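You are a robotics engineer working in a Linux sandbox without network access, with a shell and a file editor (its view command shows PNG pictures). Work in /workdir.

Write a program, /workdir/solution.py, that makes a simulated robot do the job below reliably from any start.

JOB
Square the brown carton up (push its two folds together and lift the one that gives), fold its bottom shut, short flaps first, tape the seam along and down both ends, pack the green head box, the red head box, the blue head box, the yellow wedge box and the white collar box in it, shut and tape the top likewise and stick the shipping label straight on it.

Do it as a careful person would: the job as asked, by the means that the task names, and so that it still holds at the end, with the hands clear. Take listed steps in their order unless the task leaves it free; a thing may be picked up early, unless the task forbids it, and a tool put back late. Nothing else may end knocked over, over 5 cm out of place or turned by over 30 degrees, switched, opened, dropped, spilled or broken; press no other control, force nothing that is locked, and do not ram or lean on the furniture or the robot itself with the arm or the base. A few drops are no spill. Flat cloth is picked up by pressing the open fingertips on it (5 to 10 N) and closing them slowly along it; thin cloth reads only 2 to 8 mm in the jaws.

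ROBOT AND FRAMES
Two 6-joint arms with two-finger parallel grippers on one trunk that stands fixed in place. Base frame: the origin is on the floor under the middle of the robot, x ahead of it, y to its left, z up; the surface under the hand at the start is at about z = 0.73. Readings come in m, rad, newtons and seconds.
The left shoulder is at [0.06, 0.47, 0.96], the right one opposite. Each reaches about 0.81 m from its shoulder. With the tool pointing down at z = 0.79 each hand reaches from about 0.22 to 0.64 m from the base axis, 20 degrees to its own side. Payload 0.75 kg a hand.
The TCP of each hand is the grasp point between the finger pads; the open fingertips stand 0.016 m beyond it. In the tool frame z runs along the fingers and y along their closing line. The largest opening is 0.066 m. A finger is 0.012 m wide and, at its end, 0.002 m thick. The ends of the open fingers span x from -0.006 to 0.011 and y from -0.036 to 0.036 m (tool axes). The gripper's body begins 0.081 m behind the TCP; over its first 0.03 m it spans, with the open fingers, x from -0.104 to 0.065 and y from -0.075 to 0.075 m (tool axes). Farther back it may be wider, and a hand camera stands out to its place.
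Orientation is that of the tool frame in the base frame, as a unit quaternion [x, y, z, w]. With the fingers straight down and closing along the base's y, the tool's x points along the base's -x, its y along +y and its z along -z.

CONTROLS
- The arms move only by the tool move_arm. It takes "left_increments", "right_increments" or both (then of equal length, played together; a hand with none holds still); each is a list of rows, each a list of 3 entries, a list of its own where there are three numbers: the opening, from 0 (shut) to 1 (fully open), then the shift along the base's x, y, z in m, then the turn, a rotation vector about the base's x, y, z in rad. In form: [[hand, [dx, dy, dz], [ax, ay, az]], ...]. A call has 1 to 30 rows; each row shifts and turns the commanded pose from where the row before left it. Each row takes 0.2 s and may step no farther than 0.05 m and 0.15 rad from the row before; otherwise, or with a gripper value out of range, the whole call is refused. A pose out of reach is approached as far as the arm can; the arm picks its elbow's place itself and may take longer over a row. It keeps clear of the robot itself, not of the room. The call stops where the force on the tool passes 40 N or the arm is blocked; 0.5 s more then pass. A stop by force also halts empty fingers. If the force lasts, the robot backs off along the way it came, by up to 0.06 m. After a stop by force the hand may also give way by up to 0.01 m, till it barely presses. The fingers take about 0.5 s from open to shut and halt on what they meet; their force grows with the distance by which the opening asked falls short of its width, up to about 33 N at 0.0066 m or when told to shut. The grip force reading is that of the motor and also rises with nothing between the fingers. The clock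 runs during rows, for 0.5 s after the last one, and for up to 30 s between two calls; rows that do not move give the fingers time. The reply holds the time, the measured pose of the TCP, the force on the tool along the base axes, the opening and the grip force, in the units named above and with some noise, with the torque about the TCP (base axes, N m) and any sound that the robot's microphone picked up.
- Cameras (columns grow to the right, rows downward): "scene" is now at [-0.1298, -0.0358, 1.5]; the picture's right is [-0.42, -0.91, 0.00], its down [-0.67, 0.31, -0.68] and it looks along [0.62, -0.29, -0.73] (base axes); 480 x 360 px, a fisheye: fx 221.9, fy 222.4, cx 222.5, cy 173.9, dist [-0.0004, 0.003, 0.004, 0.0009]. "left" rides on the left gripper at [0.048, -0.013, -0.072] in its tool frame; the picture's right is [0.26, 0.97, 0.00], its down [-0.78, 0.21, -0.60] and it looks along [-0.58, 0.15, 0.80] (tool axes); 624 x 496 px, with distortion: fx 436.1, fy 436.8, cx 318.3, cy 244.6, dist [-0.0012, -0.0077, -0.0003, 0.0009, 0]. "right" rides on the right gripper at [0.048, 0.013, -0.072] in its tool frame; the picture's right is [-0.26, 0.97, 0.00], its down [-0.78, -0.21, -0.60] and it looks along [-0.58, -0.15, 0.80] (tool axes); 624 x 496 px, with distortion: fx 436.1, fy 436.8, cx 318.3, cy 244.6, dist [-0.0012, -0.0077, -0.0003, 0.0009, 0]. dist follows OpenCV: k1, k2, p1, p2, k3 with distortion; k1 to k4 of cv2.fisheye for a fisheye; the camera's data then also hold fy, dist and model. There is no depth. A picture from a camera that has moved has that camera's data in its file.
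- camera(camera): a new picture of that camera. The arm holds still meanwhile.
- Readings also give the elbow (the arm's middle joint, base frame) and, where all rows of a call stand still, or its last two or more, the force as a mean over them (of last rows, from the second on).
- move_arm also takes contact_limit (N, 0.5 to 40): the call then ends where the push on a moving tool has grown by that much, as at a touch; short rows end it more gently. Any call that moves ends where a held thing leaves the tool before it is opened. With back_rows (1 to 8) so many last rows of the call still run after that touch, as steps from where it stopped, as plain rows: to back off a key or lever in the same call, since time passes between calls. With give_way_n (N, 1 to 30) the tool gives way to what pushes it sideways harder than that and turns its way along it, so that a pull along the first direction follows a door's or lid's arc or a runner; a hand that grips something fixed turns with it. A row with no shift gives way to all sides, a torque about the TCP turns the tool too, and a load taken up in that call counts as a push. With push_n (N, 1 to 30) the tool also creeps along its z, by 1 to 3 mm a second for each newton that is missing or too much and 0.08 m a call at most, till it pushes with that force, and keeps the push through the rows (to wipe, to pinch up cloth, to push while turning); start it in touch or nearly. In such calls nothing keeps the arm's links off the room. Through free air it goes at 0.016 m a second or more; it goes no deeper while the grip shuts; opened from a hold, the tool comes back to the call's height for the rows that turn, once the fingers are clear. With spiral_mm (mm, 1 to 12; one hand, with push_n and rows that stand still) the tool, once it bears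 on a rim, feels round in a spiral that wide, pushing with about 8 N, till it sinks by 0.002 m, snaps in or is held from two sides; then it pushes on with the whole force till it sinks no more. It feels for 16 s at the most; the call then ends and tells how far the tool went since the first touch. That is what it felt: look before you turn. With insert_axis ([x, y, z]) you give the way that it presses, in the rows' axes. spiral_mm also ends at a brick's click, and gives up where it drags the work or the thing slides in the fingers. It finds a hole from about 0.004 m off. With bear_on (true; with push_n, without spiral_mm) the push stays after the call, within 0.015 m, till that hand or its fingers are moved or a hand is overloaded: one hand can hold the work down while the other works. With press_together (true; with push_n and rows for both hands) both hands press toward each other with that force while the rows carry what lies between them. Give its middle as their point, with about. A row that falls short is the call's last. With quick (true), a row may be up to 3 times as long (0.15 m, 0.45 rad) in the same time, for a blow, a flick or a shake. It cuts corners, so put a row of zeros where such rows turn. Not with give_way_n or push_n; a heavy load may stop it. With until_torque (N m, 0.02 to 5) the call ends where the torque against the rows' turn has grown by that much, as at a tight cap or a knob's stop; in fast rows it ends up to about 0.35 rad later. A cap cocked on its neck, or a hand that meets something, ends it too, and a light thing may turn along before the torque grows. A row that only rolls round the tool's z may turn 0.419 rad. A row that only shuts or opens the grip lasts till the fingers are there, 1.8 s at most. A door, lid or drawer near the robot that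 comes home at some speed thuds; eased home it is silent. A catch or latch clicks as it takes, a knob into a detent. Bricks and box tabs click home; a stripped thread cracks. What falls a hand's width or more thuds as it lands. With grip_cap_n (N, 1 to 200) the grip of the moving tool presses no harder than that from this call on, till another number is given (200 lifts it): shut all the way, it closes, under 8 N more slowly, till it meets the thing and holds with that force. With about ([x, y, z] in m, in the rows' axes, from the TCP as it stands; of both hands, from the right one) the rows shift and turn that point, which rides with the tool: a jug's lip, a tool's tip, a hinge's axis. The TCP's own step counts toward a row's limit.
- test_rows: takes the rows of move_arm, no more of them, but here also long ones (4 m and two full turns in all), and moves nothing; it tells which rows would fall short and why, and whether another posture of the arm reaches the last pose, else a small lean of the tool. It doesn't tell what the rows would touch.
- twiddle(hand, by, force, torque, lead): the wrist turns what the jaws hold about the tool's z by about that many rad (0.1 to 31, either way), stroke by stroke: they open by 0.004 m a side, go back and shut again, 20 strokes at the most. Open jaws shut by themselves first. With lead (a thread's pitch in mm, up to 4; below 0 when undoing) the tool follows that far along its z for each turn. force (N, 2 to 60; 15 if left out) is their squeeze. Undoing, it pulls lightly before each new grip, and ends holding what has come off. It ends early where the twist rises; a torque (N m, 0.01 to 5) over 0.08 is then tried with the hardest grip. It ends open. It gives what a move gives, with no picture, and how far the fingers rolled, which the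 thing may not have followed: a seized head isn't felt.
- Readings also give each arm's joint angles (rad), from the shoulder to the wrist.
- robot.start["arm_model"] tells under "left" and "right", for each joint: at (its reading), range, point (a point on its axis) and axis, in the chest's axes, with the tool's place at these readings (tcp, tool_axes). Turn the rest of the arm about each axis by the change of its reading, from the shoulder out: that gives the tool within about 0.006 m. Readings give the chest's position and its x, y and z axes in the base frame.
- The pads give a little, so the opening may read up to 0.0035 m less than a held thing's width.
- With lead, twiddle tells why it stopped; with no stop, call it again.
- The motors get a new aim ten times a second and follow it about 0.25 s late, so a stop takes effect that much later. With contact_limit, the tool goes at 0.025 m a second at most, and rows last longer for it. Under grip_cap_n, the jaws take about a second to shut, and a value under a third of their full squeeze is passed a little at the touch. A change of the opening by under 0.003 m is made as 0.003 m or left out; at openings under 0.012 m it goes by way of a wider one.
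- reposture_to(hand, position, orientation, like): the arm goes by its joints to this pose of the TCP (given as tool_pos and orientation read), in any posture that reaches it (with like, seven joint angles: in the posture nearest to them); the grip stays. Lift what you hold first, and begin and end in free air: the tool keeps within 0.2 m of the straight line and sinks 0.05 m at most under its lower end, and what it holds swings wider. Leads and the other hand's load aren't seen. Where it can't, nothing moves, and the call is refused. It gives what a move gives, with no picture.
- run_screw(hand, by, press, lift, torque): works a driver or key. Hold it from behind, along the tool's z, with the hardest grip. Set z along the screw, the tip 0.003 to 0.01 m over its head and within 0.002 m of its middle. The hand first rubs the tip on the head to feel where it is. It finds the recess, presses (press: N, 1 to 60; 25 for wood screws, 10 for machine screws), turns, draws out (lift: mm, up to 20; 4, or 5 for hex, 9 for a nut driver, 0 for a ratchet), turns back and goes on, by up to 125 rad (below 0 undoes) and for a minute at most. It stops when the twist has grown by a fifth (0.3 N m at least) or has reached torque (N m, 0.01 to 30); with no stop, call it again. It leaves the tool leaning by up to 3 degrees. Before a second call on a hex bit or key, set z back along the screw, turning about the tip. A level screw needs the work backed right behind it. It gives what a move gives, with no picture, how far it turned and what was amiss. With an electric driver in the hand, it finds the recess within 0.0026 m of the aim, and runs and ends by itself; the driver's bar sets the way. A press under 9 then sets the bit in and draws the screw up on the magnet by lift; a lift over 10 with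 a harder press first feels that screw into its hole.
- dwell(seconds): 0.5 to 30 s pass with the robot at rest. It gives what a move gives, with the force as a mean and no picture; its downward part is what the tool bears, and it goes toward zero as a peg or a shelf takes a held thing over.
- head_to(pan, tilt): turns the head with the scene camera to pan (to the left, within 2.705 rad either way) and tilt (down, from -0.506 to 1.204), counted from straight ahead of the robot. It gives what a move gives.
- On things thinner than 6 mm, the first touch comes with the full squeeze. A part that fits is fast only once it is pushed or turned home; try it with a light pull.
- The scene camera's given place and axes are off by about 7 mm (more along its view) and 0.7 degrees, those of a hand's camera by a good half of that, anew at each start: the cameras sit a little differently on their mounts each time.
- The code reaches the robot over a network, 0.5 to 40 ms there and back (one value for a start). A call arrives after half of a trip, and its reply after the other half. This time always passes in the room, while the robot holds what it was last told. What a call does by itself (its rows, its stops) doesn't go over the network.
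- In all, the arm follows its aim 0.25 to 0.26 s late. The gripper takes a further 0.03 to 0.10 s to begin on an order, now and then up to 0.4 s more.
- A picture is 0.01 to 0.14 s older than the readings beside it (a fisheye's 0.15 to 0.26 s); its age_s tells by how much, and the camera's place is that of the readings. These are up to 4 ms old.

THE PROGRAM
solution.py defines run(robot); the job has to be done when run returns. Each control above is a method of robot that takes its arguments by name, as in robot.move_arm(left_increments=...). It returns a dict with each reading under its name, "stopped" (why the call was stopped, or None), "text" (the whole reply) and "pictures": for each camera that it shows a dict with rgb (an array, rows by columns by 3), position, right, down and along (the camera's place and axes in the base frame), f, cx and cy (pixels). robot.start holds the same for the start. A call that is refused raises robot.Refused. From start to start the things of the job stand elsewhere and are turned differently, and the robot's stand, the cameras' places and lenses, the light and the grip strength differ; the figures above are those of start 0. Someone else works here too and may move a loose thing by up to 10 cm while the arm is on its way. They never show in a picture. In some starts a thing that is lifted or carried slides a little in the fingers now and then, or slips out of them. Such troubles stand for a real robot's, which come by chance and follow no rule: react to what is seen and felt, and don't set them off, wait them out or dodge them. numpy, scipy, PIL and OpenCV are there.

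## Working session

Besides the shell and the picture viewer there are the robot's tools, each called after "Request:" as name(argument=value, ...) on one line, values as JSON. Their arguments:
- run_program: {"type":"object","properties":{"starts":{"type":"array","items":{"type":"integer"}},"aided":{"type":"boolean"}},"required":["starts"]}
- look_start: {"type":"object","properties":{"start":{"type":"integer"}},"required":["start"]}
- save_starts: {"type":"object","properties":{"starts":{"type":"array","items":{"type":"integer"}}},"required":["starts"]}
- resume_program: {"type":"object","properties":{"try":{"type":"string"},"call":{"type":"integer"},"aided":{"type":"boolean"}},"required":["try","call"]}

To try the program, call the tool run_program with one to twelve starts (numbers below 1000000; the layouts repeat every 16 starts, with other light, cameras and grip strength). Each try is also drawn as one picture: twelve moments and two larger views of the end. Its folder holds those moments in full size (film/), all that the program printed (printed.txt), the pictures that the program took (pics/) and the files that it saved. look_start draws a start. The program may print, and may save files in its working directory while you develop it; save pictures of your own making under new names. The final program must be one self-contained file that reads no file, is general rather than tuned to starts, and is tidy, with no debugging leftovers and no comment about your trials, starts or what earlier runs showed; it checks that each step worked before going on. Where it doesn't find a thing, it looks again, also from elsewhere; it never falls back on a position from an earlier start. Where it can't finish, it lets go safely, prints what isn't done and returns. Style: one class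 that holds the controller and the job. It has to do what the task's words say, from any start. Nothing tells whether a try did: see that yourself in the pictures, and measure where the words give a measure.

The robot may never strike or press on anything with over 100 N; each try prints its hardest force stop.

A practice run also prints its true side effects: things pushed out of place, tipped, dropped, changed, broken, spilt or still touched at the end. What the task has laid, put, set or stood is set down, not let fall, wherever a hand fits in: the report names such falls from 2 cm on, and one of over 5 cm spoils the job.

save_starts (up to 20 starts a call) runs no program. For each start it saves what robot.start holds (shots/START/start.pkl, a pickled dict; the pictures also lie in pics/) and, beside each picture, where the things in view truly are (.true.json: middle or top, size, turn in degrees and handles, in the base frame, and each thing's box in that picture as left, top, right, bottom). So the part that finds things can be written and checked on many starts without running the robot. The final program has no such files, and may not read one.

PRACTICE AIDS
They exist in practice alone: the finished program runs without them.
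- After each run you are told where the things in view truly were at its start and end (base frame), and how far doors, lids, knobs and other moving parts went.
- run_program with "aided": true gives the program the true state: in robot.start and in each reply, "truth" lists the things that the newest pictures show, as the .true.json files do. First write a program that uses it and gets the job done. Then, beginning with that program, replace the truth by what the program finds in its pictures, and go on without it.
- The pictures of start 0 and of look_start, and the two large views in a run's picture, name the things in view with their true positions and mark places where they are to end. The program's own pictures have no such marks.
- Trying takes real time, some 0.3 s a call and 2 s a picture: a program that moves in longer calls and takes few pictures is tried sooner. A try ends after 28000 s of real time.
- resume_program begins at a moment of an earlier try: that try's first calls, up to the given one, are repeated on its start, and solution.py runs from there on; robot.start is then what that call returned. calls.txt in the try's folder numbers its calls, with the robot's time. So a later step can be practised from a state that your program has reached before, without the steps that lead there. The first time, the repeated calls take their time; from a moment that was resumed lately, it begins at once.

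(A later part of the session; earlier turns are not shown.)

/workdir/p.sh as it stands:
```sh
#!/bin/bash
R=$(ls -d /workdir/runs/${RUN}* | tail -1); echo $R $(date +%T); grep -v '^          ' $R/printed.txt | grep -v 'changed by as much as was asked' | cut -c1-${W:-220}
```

Request:
resume_program(try="077_start1", call=254, aided=true)

```text
start 1: the program ran to its end; ended at 452 s after 23 calls; force stops 0; side effects: order carton back bottom is still touched; order carton front bottom is still touched; order gun is still touched; picture: runs/079_start1/film.png
truly, at the start (base frame, m): brown carton middle [0.399, -0.112, 0.732], turned -81.0 degrees; green head box middle [0.565, 0.11, 0.745], turned -137.0 degrees; brown carton inside top [0.357, -0.118, 0.808], turned -81.0 degrees; red head box middle [0.257, 0.096, 0.746], turned 177.0 degrees; blue head box middle [0.283, 0.256, 0.747], turned -116.0 degrees; yellow wedge box middle [0.432, 0.091, 0.745], turned -81.0 degrees; white collar box middle [0.49, 0.265, 0.744], turned -105.0 degrees; shipping label middle [0.575, -0.041, 0.805], turned -110.0 degrees; brown carton back wall middle [0.423, -0.26, 0.741], turned to 178.0 degrees (shut 90.0, open 0.0); brown carton back bottom flap middle [0.338, -0.273, 0.741], turned to 0.0 degrees (shut 90.0, open 0.0); brown carton front bottom flap middle [0.314, -0.125, 0.732], turned to 0.0 degrees (shut 90.0, open 0.0); brown carton left wall middle [0.393, -0.077, 0.738], turned to 2.0 degrees (shut 90.0, open 0.0); brown carton left bottom flap middle [0.312, -0.09, 0.738], turned to 0.0 degrees (shut 90.0, open 0.0); brown carton back top flap middle [0.508, -0.246, 0.741], turned to 0.0 degrees (shut 90.0, open 0.0); brown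 carton front top flap middle [0.484, -0.098, 0.732], turned to 0.0 degrees (shut 90.0, open 0.0); brown carton left top flap middle [0.475, -0.064, 0.738], turned to 0.0 degrees (shut 90.0, open 0.0)
truly, at the end (base frame, m): brown carton middle [0.228, -0.243, 0.854], turned -78.0 degrees; brown carton inside top [0.303, -0.226, 0.896], turned -78.0 degrees; red head box middle [0.349, 0.185, 0.746], turned -150.0 degrees; blue head box middle [0.283, 0.256, 0.747], turned -116.0 degrees; yellow wedge box middle [0.448, 0.16, 0.745], turned -120.0 degrees; white collar box middle [0.49, 0.265, 0.744], turned -105.0 degrees; shipping label middle [0.575, -0.041, 0.805], turned -110.0 degrees; brown carton left wall middle [0.281, -0.12, 0.854], turned to 87.4 degrees (shut 90.0, open 0.0); red tape gun middle [0.346, -0.397, 1.01], turned -59.0 degrees; brown carton front bottom flap middle [0.266, -0.235, 0.902], turned to 90.4 degrees (shut 90.0, open 0.0); brown carton back bottom flap middle [0.342, -0.225, 0.902], turned to 90.5 degrees (shut 90.0, open 0.0); brown carton back wall middle [0.38, -0.217, 0.854], turned to 92.6 degrees (shut 90.0, open 0.0); brown carton left top flap middle [0.281, -0.12, 0.771], turned to 0.0 degrees (shut 90.0, open 0.0); brown carton right bottom flap middle [0.321, -0.302, 0.893], turned to 97.1 degrees (shut 90.0, open 0.0); brown carton front top flap middle [0.229, -0.243, 0.768], turned to 0.3 degrees (shut 90.0, open 0.0); brown carton right wall middle [0.328, -0.339, 0.854], turned to 87.4 degrees (shut 90.0, open 0.0)
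truly, parts that move: brown carton back wall turns from 90 (shut) to 0 (open) degrees: 178 at the start, 92.6 to 178 on the way, 92.6 at the end; brown carton back bottom flap turns from 90 (shut) to 0 (open) degrees: 0 at the start, 0 to 90.5 on the way, 90.5 at the end; brown carton front bottom flap turns from 90 (shut) to 0 (open) degrees: 0 at the start, 0 to 90.4 on the way, 90.4 at the end; brown carton left wall turns from 90 (shut) to 0 (open) degrees: 2 at the start, 2 to 87.4 on the way, 87.4 at the end; brown carton left bottom flap turns from 90 (shut) to 0 (open) degrees: 0 at the start, 0 to 95.4 on the way, 95.4 at the end; brown carton back top flap turns from 90 (shut) to 0 (open) degrees: 0 at the start, 0 to 0 on the way, 0 at the end; brown carton front top flap turns from 90 (shut) to 0 (open) degrees: 0 at the start, 0 to 0.3 on the way, 0.3 at the end; brown carton left top flap turns from 90 (shut) to 0 (open) degrees: 0 at the start, 0 to 0 on the way, 0 at the end
   [259] heard rip
0 7 roller(-128 0 -38) psi-11 ax(-5 100 -0) est-true(15 1 -0) held(48 3 -4 a1 -38 -7) -2 -4 -6
   [261] heard snap
-5 7 roller(-127 -1 -44) psi-10 ax(4 100 -2) est-true(12 5 2) held(45 2 -5 a0 -39 -5) -0 -5 -7
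   [267] heard rip
-5 9 roller(-126 -1 -45) psi-11 ax(3 100 -2) est-true(20 5 4) held(44 3 -5 a0 -39 -7) -1 -4 -6
   [269] heard snap
5 7 roller(-129 -7 -45) psi-10 ax(-10 99 -3) est-true(13 9 4) held(43 2 -5 a-2 -39 -5) 0 -4 -5
   [274] heard rip
5 9 roller(-129 -4 -44) psi-12 ax(-15 99 -2) est-true(25 7 5) held(43 2 -5 a-0 -39 -9) -1 -4 -6
   [276] heard snap
   [277] right hand SHORT row 6 (row 6: joint 6 at its end (1 is at the shoulder); short by 0.009 m and 0.017 rad)
FAILED RuntimeError('a move was cut short (right hand out of reach, approached as far as the arm can)') ['run:11', 'glide:742', 'require:567']
                                                                                                                                                                                                                                                                                                                                                                                                                                                                                                                                                                                                                                                                                                                                                                                                                                                                                                                                                                                                                                                                                                                                                                                                                                                                                                                                                                                                                                                                                                                                                            .
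```

```bash
cd /workdir; W=250 ./p.sh
```

```text
/workdir/runs/079_start1 16:52:02
   [259] heard rip
0 7 roller(-128 0 -38) psi-11 ax(-5 100 -0) est-true(15 1 -0) held(48 3 -4 a1 -38 -7) -2 -4 -6
   [261] heard snap
-5 7 roller(-127 -1 -44) psi-10 ax(4 100 -2) est-true(12 5 2) held(45 2 -5 a0 -39 -5) -0 -5 -7
   [267] heard rip
-5 9 roller(-126 -1 -45) psi-11 ax(3 100 -2) est-true(20 5 4) held(44 3 -5 a0 -39 -7) -1 -4 -6
   [269] heard snap
5 7 roller(-129 -7 -45) psi-10 ax(-10 99 -3) est-true(13 9 4) held(43 2 -5 a-2 -39 -5) 0 -4 -5
   [274] heard rip
5 9 roller(-129 -4 -44) psi-12 ax(-15 99 -2) est-true(25 7 5) held(43 2 -5 a-0 -39 -9) -1 -4 -6
   [276] heard snap
   [277] right hand SHORT row 6 (row 6: joint 6 at its end (1 is at the shoulder); short by 0.009 m and 0.017 rad)
FAILED RuntimeError('a move was cut short (right hand out of reach, approached as far as the arm can)') ['run:11', 'glide:742', 'require:567']
```

```bash
cd /workdir && ls && wc -l src/*.py && cat mk.sh && cat dev/h.py && cat dev/x.py
```

```text
dev
mk.sh
mont.py
p.sh
pics
q.sh
runs
shots
solution.py
src
start0
tmp
tools_view.py
v.sh
z.sh
   50 src/00_head.py
  170 src/10_geom.py
  132 src/20_kin.py
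  252 src/30_vis.py
  227 src/40_ctrl.py
  153 src/50_see.py
  155 src/60_boxes.py
  143 src/70_square.py
  166 src/75_flaps.py
  131 src/80_tape.py
   46 src/85_pack.py
 1625 total
#!/bin/bash
cat /workdir/src/*.py > /workdir/dev/real.py
"""development harness for the real program"""
import pickle, os, time, glob, traceback, numpy as np, cv2
import warnings; warnings.filterwarnings("ignore")
import real; from real import *
import harness
from harness import load
np.set_printoptions(precision=3,suppress=True,linewidth=200)
NAMES={'green':'green head box','red':'red head box','blue':'blue head box','yellow':'yellow wedge box','white':'white collar box','label':'shipping label','carton':'brown carton','gun':'red tape gun'}
f=lambda v,k=1000:' '.join(f'{x*k:.0f}' for x in v)
class Rec(harness.Rec):
    def __getattr__(s,name):
        fn=getattr(s.r,name)
        def call(**kw):
            r=fn(**kw); s.n+=1
            if 'truth' in r: s.truth=r['truth']
            pickle.dump((s.n,name,kw,r),s.f); s.f.flush()
            if r.get('stopped') and 'contact_limit' not in kw: print(f'   [{s.n}] stopped:',r['stopped'][:110])
            for k in r:
                if 'out of reach' in k: print(f'   [{s.n}]',k[:10],'SHORT',str(r[k])[:90])
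            if r.get('heard'): print(f'   [{s.n}] heard',r['heard'])
            return r
        return call
def true_place(R,k):
    t=R.T().get(NAMES[k])
    if t and k=='carton': print('   ',tcarton(R,R.J))
    if t: return np.r_[(t['handles'][0] if k=='gun' else t['centre'])[:2],t['yaw']+{'carton':180,'label':90}.get(k,0)]
def err(R,J,k):
    t=true_place(R,k); p=J.places.get(k)
    return '?' if t is None or p is None else f'{(p[0]-t[0])*1000:.0f},{(p[1]-t[1])*1000:.0f},{wrap(p[2]-t[2],180 if k in BOXES else 360):.0f}'
def tcarton(R,J):
    try: C,sh,fl=harness.true_carton(R)
    except Exception: return 'true?'
    x=C[:3,0]*np.sign(C[1,0]); hd=np.degrees(np.arctan2(x[1],x[0])); E=J.carton_pose(J.places['carton'],J.corner)
    up='b' if C[2,2]<0 else 't'; sh=90 if sh is None else sh
    tilt=np.degrees(np.arccos(min(1,np.abs(C[2,:3]).max())))
    return f"true({f(C[:3,3])} h{hd:.0f} c{sh:.0f} t{tilt:.0f}) {up}[{' '.join(f'{fl[w+up]:.0f}' if w+up in fl else '?' for w in ('brfl' if (C[:3,1]@rz(hd)[:,1])<0 else 'frbl'))}] err({f(E[:3,3]-C[:3,3])} h{J.places['carton'][2]-hd:.0f}) est c{J.corner:.0f} [{f(J.upper,1)}]"
def show(view,layers,gain=1.3):
    im=np.clip(view['rgb'][...,::-1]*gain,0,255).astype(np.uint8).copy(); im[view['blind']>0]//=2; im[...,2][view['blind']>0]+=50
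    for c,parts in layers:
        for poly,*_ in contours(view,view['pose'],parts,.02): cv2.polylines(im,[np.round(np.clip(poly,-9000,9000)*16).astype(np.int32)],True,(0,255,0),1,shift=4)
    return im
DRY=False
def begin(robot,run=None,n=None):
    R=Rec(robot); R.J=J=CartonPacker(R); t0=time.time()
    if run:
        p=sorted(glob.glob(f'/workdir/runs/{run}*/state_{n}.pkl'),key=len)[0]; J.__dict__.update(pickle.load(open(p,'rb'))); R.n=n
    def mark(name=''):
        pickle.dump({k:v for k,v in J.__dict__.items() if k!='robot' and not callable(v)},open(f'state_{R.n}.pkl','wb')); print(f'== {name} @{R.n} t={J.reply.get("time_s")} real={time.time()-t0:.0f}')
    def rep(tag='',hands=HANDS):
        print(R.n,tag,*[f"{h[0].upper()}({f(apply(J.tool(h),TIP))}) e({f(-J.miss(h)[:3])}) F({f(J.reply[h+'_wrist_force'],1)}) w{J.width(h)*1000:.0f}" for h in hands],'|',gunrep(R,J) if len(J.load['right'])>9 else tcarton(R,J))
    see=J.see_carton
    def see_carton(*a,**k):
        m=see(*a,**k); print(R.n,'see',f'{m:.2f}',tcarton(R,J)); return m
    J.see_carton=see_carton
    seeg=J.see_gun
    def see_gun(*a):
        m=seeg(*a); print(R.n,'see gun',gunrep(R,J),'in hand',f(difference(GUN_GRIP,inverse(J.in_hand))[:3]),f(difference(GUN_GRIP,inverse(J.in_hand))[3:],57.3)); return m
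    J.see_gun=see_gun
    ref=J.refind
    def refind(view,name):
        ok=ref(view,name)
        if view['camera']!='scene' or not ok or name=='carton': print(R.n,'refind',name,view['camera'],ok,f(J.places[name][:2]),round(J.places[name][2]),'err',err(R,J,name))
        return ok
    J.refind=refind
    if DRY:
        robot.bind(J); J.see_gun=J.see_carton=lambda *a,**k:1.; J.look=lambda c:None; J.refind=lambda v,n:True
        def touch(hand,expected,*a,**k): J.glide({hand:expected}); return 0.
        J.touch=touch
    real.REP=rep; real.MARK=mark
    return R,J,mark,rep
def gunrep(R,J):
    try: G=harness.true_gun(R,J.tool('right')@J.in_hand)
    except Exception: G=None
    if G is None: return 'gun?'
    W=J.rim()
    try: C=harness.true_carton(R)[0]; x=C[:3,0]*np.sign(C[1,0]); W=pose(C[:3,3]+UP*.048,rz(bearing(x)))
    except Exception: pass
    E=J.tool('right')@J.in_hand; g=inverse(W)@G
    return f"roller({f(apply(g,ROLLER))}) psi{np.degrees(np.arctan2(g[0,0],-g[2,0])):.0f} ax({f(g[:3,2],100)}) est-true({f(W[:3,:3].T@(apply(E,ROLLER)-apply(G,ROLLER)))}) held({f((inverse(G)@J.tool('right'))[:3,3])} a{f(difference(turned(aim(0)),inverse(G)@J.tool('right'))[3:],57.3)})"
def boxes(R,J):
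    for k in BOXES:
        t=R.T().get(NAMES[k])
        if t and t['centre'][0]<.42 and abs(t['centre'][1]+.075)<.12: print('    ',k,f(apply(inverse(J.rim()),t['centre'])),round(wrap(t['yaw']-J.places['carton'][2],180)),t['tilt'])
def ends(J):
    W=J.rim(); J.grip['left']=J.grip['right']=1
    J.go('left',eye_at('left',apply(W,(.11,0,-.02)),.2,W[:3,:3]@aim(180,25))); J.look('left')
    J.go('right',eye_at('right',apply(W,(-.11,0,-.02)),.2,W[:3,:3]@aim(0,25))); J.look('right')
from h import *
def run(robot):
    R,J,mark,rep=begin(robot,'077_start1',254)
    rim=J.rim(); along=rim[:3,0]
    def at(x,z,l,yaw=0): 
        return rim@tip_at((x,0,z),rz(yaw)@ry(-l)@np.column_stack([-UP,-X,Y]),ROLLER)@inverse(J.in_hand)
    def free():
        if 'rip' in J.sounds: J.glide({'right':[at(-.15,0,-8),at(-.15,.07,-10)]},speed=.1)
        J.sounds=''
    for yaw in (0,-5,5,10,-10):
        J.glide({'right':at(-.142,-.04,-8,yaw)},speed=.1); J.settle('right')
        for F in (3,5,7,9,12):
            J.glide({'right':at(-.126,-.04,-7,yaw)},speed=.03,push={'right':along*F},wait=2)
            if F in(7,12) or 'rip' in J.sounds: print(yaw,F,gunrep(R,J),f(J.reply['right_wrist_force'],1))
            if 'rip' in J.sounds: break
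        J.glide({'right':at(-.142,-.04,-8,yaw)},speed=.05); free()
    J.glide({'right':[at(-.15,.04,-8),at(-.06,.04,-8),at(-.06,.028,-8)]},speed=.1)
    for z in np.arange(.026,.004,-.0015):
        J.glide({'right':at(-.06,z,-8)},wait=3); print(round(z*1000,1),gunrep(R,J)[:22],np.round(J.reply['right_wrist_force'],1),f(J.tool('right')[:3,3],10000))
        if 'rip' in J.sounds: break
```

```bash
cd /workdir && cat src/00_head.py src/10_geom.py src/20_kin.py
```

```text
"""Squares, tapes, packs and labels a carton with two arms.

Poses are 4 x 4 matrices in the base frame. Lengths are in metres, forces in newtons, joint angles in
radians and all other angles in degrees.
"""
import math
from itertools import product

import cv2
import numpy as np
from scipy.ndimage import map_coordinates
from scipy.spatial.transform import Rotation

X, Y, UP = np.eye(3)
HANDS = ('left', 'right')
OTHER = {'left': 'right', 'right': 'left'}
SIDE = {'left': 1, 'right': -1}

# The arms.
SHOULDER = {hand: np.array([.06, .47 * SIDE[hand], .96]) for hand in HANDS}
UPPER_ARM, FOREARM, TOOL, ELBOW_BEND = .3059, .3, .1997, .1957
LIMITS = np.array([[-3.054, 3.054], [-1.815, 1.2217], [.035, 3.106],
                   [-3.054, 3.054], [-1.8326, 2.199], [-3.054, 3.054]])
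SERVO_GIVE = 1 / np.array([75., 260., 150., 38., 95., 40.])  # rad per N m, seen by the motors
LINK_GIVE = np.array([0, .0002, .0005, .006, .005, 0])  # rad per N m, unseen by the motors
DROOP = np.array([0, .0027, .0028, .01, .01, 0])  # rad per N m of the arm's own weight
STICTION = np.array([.003, .003, .002, .003, .003, .004])  # rad
LOADED_STICTION = np.array([0, .0009, .0015, 0, 0, 0])  # rad per N m of the arm's own weight
STRIDE = np.array([1, 1, .8, .45, .45, .3])  # how much of the arm each joint swings
JAW = .066
TIP = np.array([.0035, 0, .017])
LENS = {hand: (np.array([.048, -.013 * SIDE[hand], -.072]), np.array([-.58, .15 * SIDE[hand], .8]))
        for hand in HANDS}
FINGER_BALLS = np.array([[.0035, .002, .011, .006], [.002, .006, -.005, .01],
                         [0, .011, -.025, .015], [-.003, .016, -.05, .02]])
PALM_BALLS = np.array(
    [[x, y, -.095, .022] for x in (-.02, .01) for y in (-.055, -.028, 0, .028, .055)]
    + [[-.085, 0, -.108, .034], [-.05, 0, -.12, .025], [.05, .013, -.08, .018], [.05, -.013, -.08, .018],
       [0, 0, -.135, .04], [0, 0, -.17, .04], [0, 0, -.2, .045]])

# The things.
TABLE = .73
LENGTH, WIDTH, HEIGHT, FLAP, BOARD = .22, .15, .096, .076, .0035
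BOXES = {'green': (.092, .03, .03), 'red': (.098, .033, .033), 'blue': (.104, .035, .035),
         'yellow': (.07, .04, .03), 'white': (.08, .045, .028)}
BOX_WEIGHTS = {'green': 3., 'red': 4., 'blue': 5., 'yellow': 1., 'white': 1.}
LABEL, FEEDER = (.114, .076), (.118, .12, .075)
GUN_HEIGHT = .029  # of its handle's middle as it lies; the gun's x runs from there to its nose
ROLLER = np.array([.231, -.0326, 0])
ROLL = np.array([.1285, .0265, 0])


# Geometry.

def unit(v):
    return np.asarray(v, float) / np.linalg.norm(v)


def cos(degrees):
    return math.cos(math.radians(degrees))


def sin(degrees):
    return math.sin(math.radians(degrees))


def rx(a):
    return np.array([[1, 0, 0], [0, cos(a), -sin(a)], [0, sin(a), cos(a)]])


def ry(a):
    return np.array([[cos(a), 0, sin(a)], [0, 1, 0], [-sin(a), 0, cos(a)]])


def rz(a):
    return np.array([[cos(a), -sin(a), 0], [sin(a), cos(a), 0], [0, 0, 1]])


def rotvec(matrix):
    return Rotation.from_matrix(matrix).as_rotvec()


def rotation(vector):
    return cv2.Rodrigues(np.array(vector, float))[0]


def wrap(angle, period=360):
    return (angle + period / 2) % period - period / 2


def pose(position=(0, 0, 0), axes=None):
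    frame = np.eye(4)
    frame[:3, 3] = position
    if axes is not None:
        frame[:3, :3] = axes
    return frame


def turned(axes):
    return pose(axes=axes)


def flat(place, height=TABLE):
    """The pose of a place on the table, given as x, y and heading."""
    return pose([place[0], place[1], height], rz(place[2]))


def bearing(vector):
    return math.degrees(math.atan2(vector[1], vector[0]))


def inverse(frame):
    return pose(-frame[:3, :3].T @ frame[:3, 3], frame[:3, :3].T)


def apply(frame, points):
    return np.asarray(points, float) @ frame[:3, :3].T + frame[:3, 3]


def shifted(frame, step):
    return pose(frame[:3, 3] + step, frame[:3, :3])


def nudged(frame, twist):
    return frame @ pose(twist[:3], rotation(twist[3:]))


def difference(a, b):
    """The shift and the rotation vector from pose a to pose b."""
    return np.r_[b[:3, 3] - a[:3, 3], rotvec(b[:3, :3] @ a[:3, :3].T)]


def moved(frame, twist):
    return pose(frame[:3, 3] + twist[:3], rotation(twist[3:]) @ frame[:3, :3])


def blend(a, b, share):
    return moved(a, difference(a, b) * share)


def aim(toward, tilt=0, roll=0):
    """Tool axes: straight down, leaned by tilt to point toward a heading, then rolled."""
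    return rz(toward) @ ry(180 - tilt) @ rz(roll)


def tip_at(point, axes, tip=TIP):
    return pose(np.asarray(point, float) - axes @ tip, axes)


def eye_at(hand, point, distance, axes):
    """The tool pose from which that hand's camera looks at a point."""
    place, along = LENS[hand]
    return tip_at(point, axes, place + distance * unit(along))


# Shapes are lists of convex parts, each an array of its corners.

CUBE = np.array([[x, y, z] for x in (-.5, .5) for y in (-.5, .5) for z in (-.5, .5)])


def slab(size, middle=(0, 0, 0)):
    return CUBE * size + middle


def drum(middle, radius, low, high):
    return np.array([[radius * cos(a), radius * sin(a), z] for a in range(0, 360, 15) for z in (low, high)]) + middle


def placed(frame, parts):
    return [apply(frame, part) for part in parts]


def bounds(frame, parts):
    """A box round parts that are given in a frame, as its pose and half its size."""
    low, high = np.vstack(parts).min(0), np.vstack(parts).max(0)
    return frame @ pose((low + high) / 2), (high - low) / 2


def region(low, high):
    return bounds(pose(), [low, high])


def carton_parts(corner=90., upper=(0, 0, 0, 0), lower=(0, 0, 0, 0)):
    """Walls and flaps about the carton's middle, in the order -y, -x, +y, +x; a flap is shut at 90 degrees."""
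    long, short = X * LENGTH, np.array([-cos(corner), sin(corner), 0]) * WIDTH
    ring = np.array([long, 0 * long, short, short + long]) - (long + short) / 2
    parts = []
    for k in range(4):
        run = ring[(k + 1) % 4] - ring[k]
        size = np.linalg.norm(run)
        wall = pose(ring[k] + run / 2, rz(bearing(run))) @ pose(Y * BOARD / 2)
        half = HEIGHT / 2 - .004 * (k % 2)
        parts.append(apply(wall, slab((size, BOARD, 2 * half))))
        for end, angle in ((1, upper[k]), (-1, lower[k])):
            hinge = wall @ pose(UP * end * half, rx(end * angle))
            parts.append(apply(hinge, slab((size - .006, BOARD, FLAP), UP * end * FLAP / 2)))
    return parts


def lying_pose(place, corner):
    """The carton lying on a long wall, whose middle is at the place and whose left fold is toward its heading."""
    return flat(place, TABLE + BOARD) @ pose([-cos(corner) * WIDTH / 2, 0, sin(corner) * WIDTH / 2], rx(90))


def gun_layers(frame):
    handle = np.vstack([slab((.134, .022, .022), X * .002), slab((.134, .013, .031), X * .002)])
    span = apply(pose((.197, .005, 0), rz(-64.5)), slab((.098, .001, .048)))
    return [('red', placed(frame, [handle, drum(ROLL, .0375, .025, .026)])),
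            ('brown', placed(frame, [drum(ROLL, .053, -.0255, .0255), span, drum(ROLLER, .013, -.024, .024)]))]


def feeder_layers(place):
    """The place is that of the label; its heading leads from the loose end to the feeder."""
    label = slab((*LABEL, .0002), UP * FEEDER[2])
    body = slab(FEEDER, (.026, 0, FEEDER[2] / 2))
    return [('paper', placed(flat(place), [label])), ('grey', placed(flat(place), [label, body]))]


def box_layers(name, place, floor=TABLE):
    return [(name, placed(flat(place, floor), [slab(BOXES[name], UP * BOXES[name][2] / 2)]))]


# Kinematics.

def chain(hand, q):
    """The tool's pose, and a point on each joint's axis with its direction."""
    s, d = -SIDE[hand], np.degrees(q)
    waist = rz(s * d[0])
    elbow = SHOULDER[hand] + waist @ ry(d[1] + math.degrees(ELBOW_BEND))[:, 2] * UPPER_ARM
    forearm = waist @ ry(d[1] + d[2])
    wrist = elbow + forearm[:, 2] * FOREARM
    palm = forearm @ rz(s * d[3]) @ ry(d[4])
    points = np.array([SHOULDER[hand], SHOULDER[hand], elbow, elbow, wrist, wrist])
    axes = np.array([s * UP, waist[:, 1], waist[:, 1], s * forearm[:, 2], palm[:, 1], s * palm[:, 2]])
    return pose(wrist + palm[:, 2] * TOOL, palm @ rz(s * d[5])), points, axes


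def forward(hand, q):
    return chain(hand, q)[0]


def solve(hand, frame, near=None, bend=1):
    """Joint angles for a tool pose, or None: those nearest to near, else those with the wrist bent that way."""
    s, wrist = -SIDE[hand], frame[:3, 3] - frame[:3, 2] * TOOL - SHOULDER[hand]
    reach = np.linalg.norm(wrist)
    if not .05 < reach < UPPER_ARM + FOREARM - 1e-4:
        return None
    waist, pitch = math.atan2(wrist[1], wrist[0]), math.acos(wrist[2] / reach)
    upper = pitch - math.acos((UPPER_ARM ** 2 + reach ** 2 - FOREARM ** 2) / (2 * UPPER_ARM * reach))
    fore = pitch + math.acos((FOREARM ** 2 + reach ** 2 - UPPER_ARM ** 2) / (2 * FOREARM * reach))
    m = (rz(math.degrees(waist)) @ ry(math.degrees(fore))).T @ frame[:3, :3]
    found = []
    for b in (bend,) if near is None else (1, -1):
        q = np.array([s * waist, upper - ELBOW_BEND, fore - upper + ELBOW_BEND,
                      s * math.atan2(b * m[1, 2], b * m[0, 2]), b * math.acos(np.clip(m[2, 2], -1, 1)),
                      s * math.atan2(b * m[2, 1], -b * m[2, 0])])
        if near is None:
            return q
        q[[3, 5]] += 2 * np.pi * np.round((near - q)[[3, 5]] / (2 * np.pi))
        found.append(q)
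    return min(found, key=lambda q: np.abs(q - near).sum())


def margin(q):
    """How far the joints are from their limits and the elbow from being straight."""
    return -1. if q is None else min(np.min(q - LIMITS[:, 0]), np.min(LIMITS[:, 1] - q), q[2] - .55)


def gravity(hand, q):
    """The torque of the arm's own weight on each joint."""
    tool, points, axes = chain(hand, q)
    shoulder, elbow, wrist = points[::2]
    masses = ((.8, shoulder + .7 * (elbow - shoulder), 2), (.7, (elbow + wrist) / 2, 3),
              (1., wrist + .085 * tool[:3, 2] - .008 * tool[:3, 0], 6))
    torque = np.zeros(6)
    for mass, middle, joints in masses:
        arm = middle - points[:joints]
        torque[:joints] += 9.81 * mass * (arm[:, 0] * axes[:joints, 1] - arm[:, 1] * axes[:joints, 0])
    return torque


def hand_balls(opening):
    finger = FINGER_BALLS + [0, opening / 2, 0, 0]
    return np.vstack([finger, finger * [1, -1, 1, 1], PALM_BALLS])


def arm_balls(hand, q, balls):
    """Middles and radii of balls that cover the arm, with the given ones at its tool."""
    tool, points, _ = chain(hand, q)
    shoulder, elbow, wrist = points[::2]
    shares = np.arange(6)[:, None] / 6
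    middles = [apply(tool, balls[:, :3]), elbow + shares * (wrist - elbow), shoulder + shares[4:] * (elbow - shoulder)]
    return np.vstack(middles), np.r_[balls[:, 3], .055, .045, .04, .04, .04, .04, .05, .05]


def distances(points, boxes):
    """The signed distance from each point to the nearest of the boxes."""
    frames, halves = np.array([frame for frame, _ in boxes]), np.array([half for _, half in boxes])
    excess = np.abs((points - frames[:, None, :3, 3]) @ frames[:, :3, :3]) - halves[:, None]
    return (np.linalg.norm(np.maximum(excess, 0), axis=2) + np.minimum(excess.max(2), 0)).min(0)


def clearance(hand, q, opening, boxes):
    points, radii = arm_balls(hand, q, hand_balls(opening))
    return (distances(points, boxes) - radii).min()


def plan(start, goal, gap, room):
    """Joint-space waypoints whose gap to the surroundings is room, and near the ends as wide as they allow."""
    ends = ((start, gap(start)), (goal, gap(goal)))
    random = np.random.default_rng(0)

    def apart(a, b):
        return np.linalg.norm((a - b) * STRIDE, axis=-1)

    def free(a, b):
        steps = np.linspace(a, b, int(apart(a, b) / .03) + 2)[1:]
        return all(gap(q) >= min(room, *(g - .002 + .08 * apart(q, end) for end, g in ends)) for q in steps)

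    if free(start, goal):
        return [start, goal]
    trees = ([[start]], [[goal]])
    for attempt in range(2000):
        q = start + (goal - start) * random.random() + random.normal(size=6) * (.25 + attempt * .001) / STRIDE ** .5
        q = np.clip(q, LIMITS[:, 0] + .1, LIMITS[:, 1] - .1)
        if abs(q[4]) < .3 or q[4] * start[4] < 0 and q[4] * goal[4] < 0 or margin(q) < 0:
            continue
        halves = []
        for tree in trees:
            branch = tree[apart(np.array([b[-1] for b in tree]), q).argmin()]
            short = branch[-1] + (q - branch[-1]) * min(1, .15 / apart(branch[-1], q))
            if free(branch[-1], q):
                tree.append(branch + [q])
                halves.append(tree[-1])
            elif abs(short[4]) > .15 and free(branch[-1], short):
                tree.append(branch + [short])
        if len(halves) == 2:
            break
    else:
        return None
    way = halves[0] + halves[1][-2::-1]
    for _ in range(25):
        (i, u), (j, v) = (divmod(share, 1) for share in np.sort(random.random(2)) * (len(way) - 1))
        i, j = int(i), int(j)
        a, b = way[i] + u * (way[i + 1] - way[i]), way[j] + v * (way[j + 1] - way[j])
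        if i < j and min(abs(a[4]), abs(b[4])) > .15 and free(a, b):
            way = way[:i + 1] + [a, b] + way[j + 1:]
    kept = [0]
    while kept[-1] < len(way) - 1:
        i = kept[-1]
        kept.append(next((j for j in range(len(way) - 1, i + 1, -1) if free(way[i], way[j])), i + 1))
    return [way[i] for i in kept]
```

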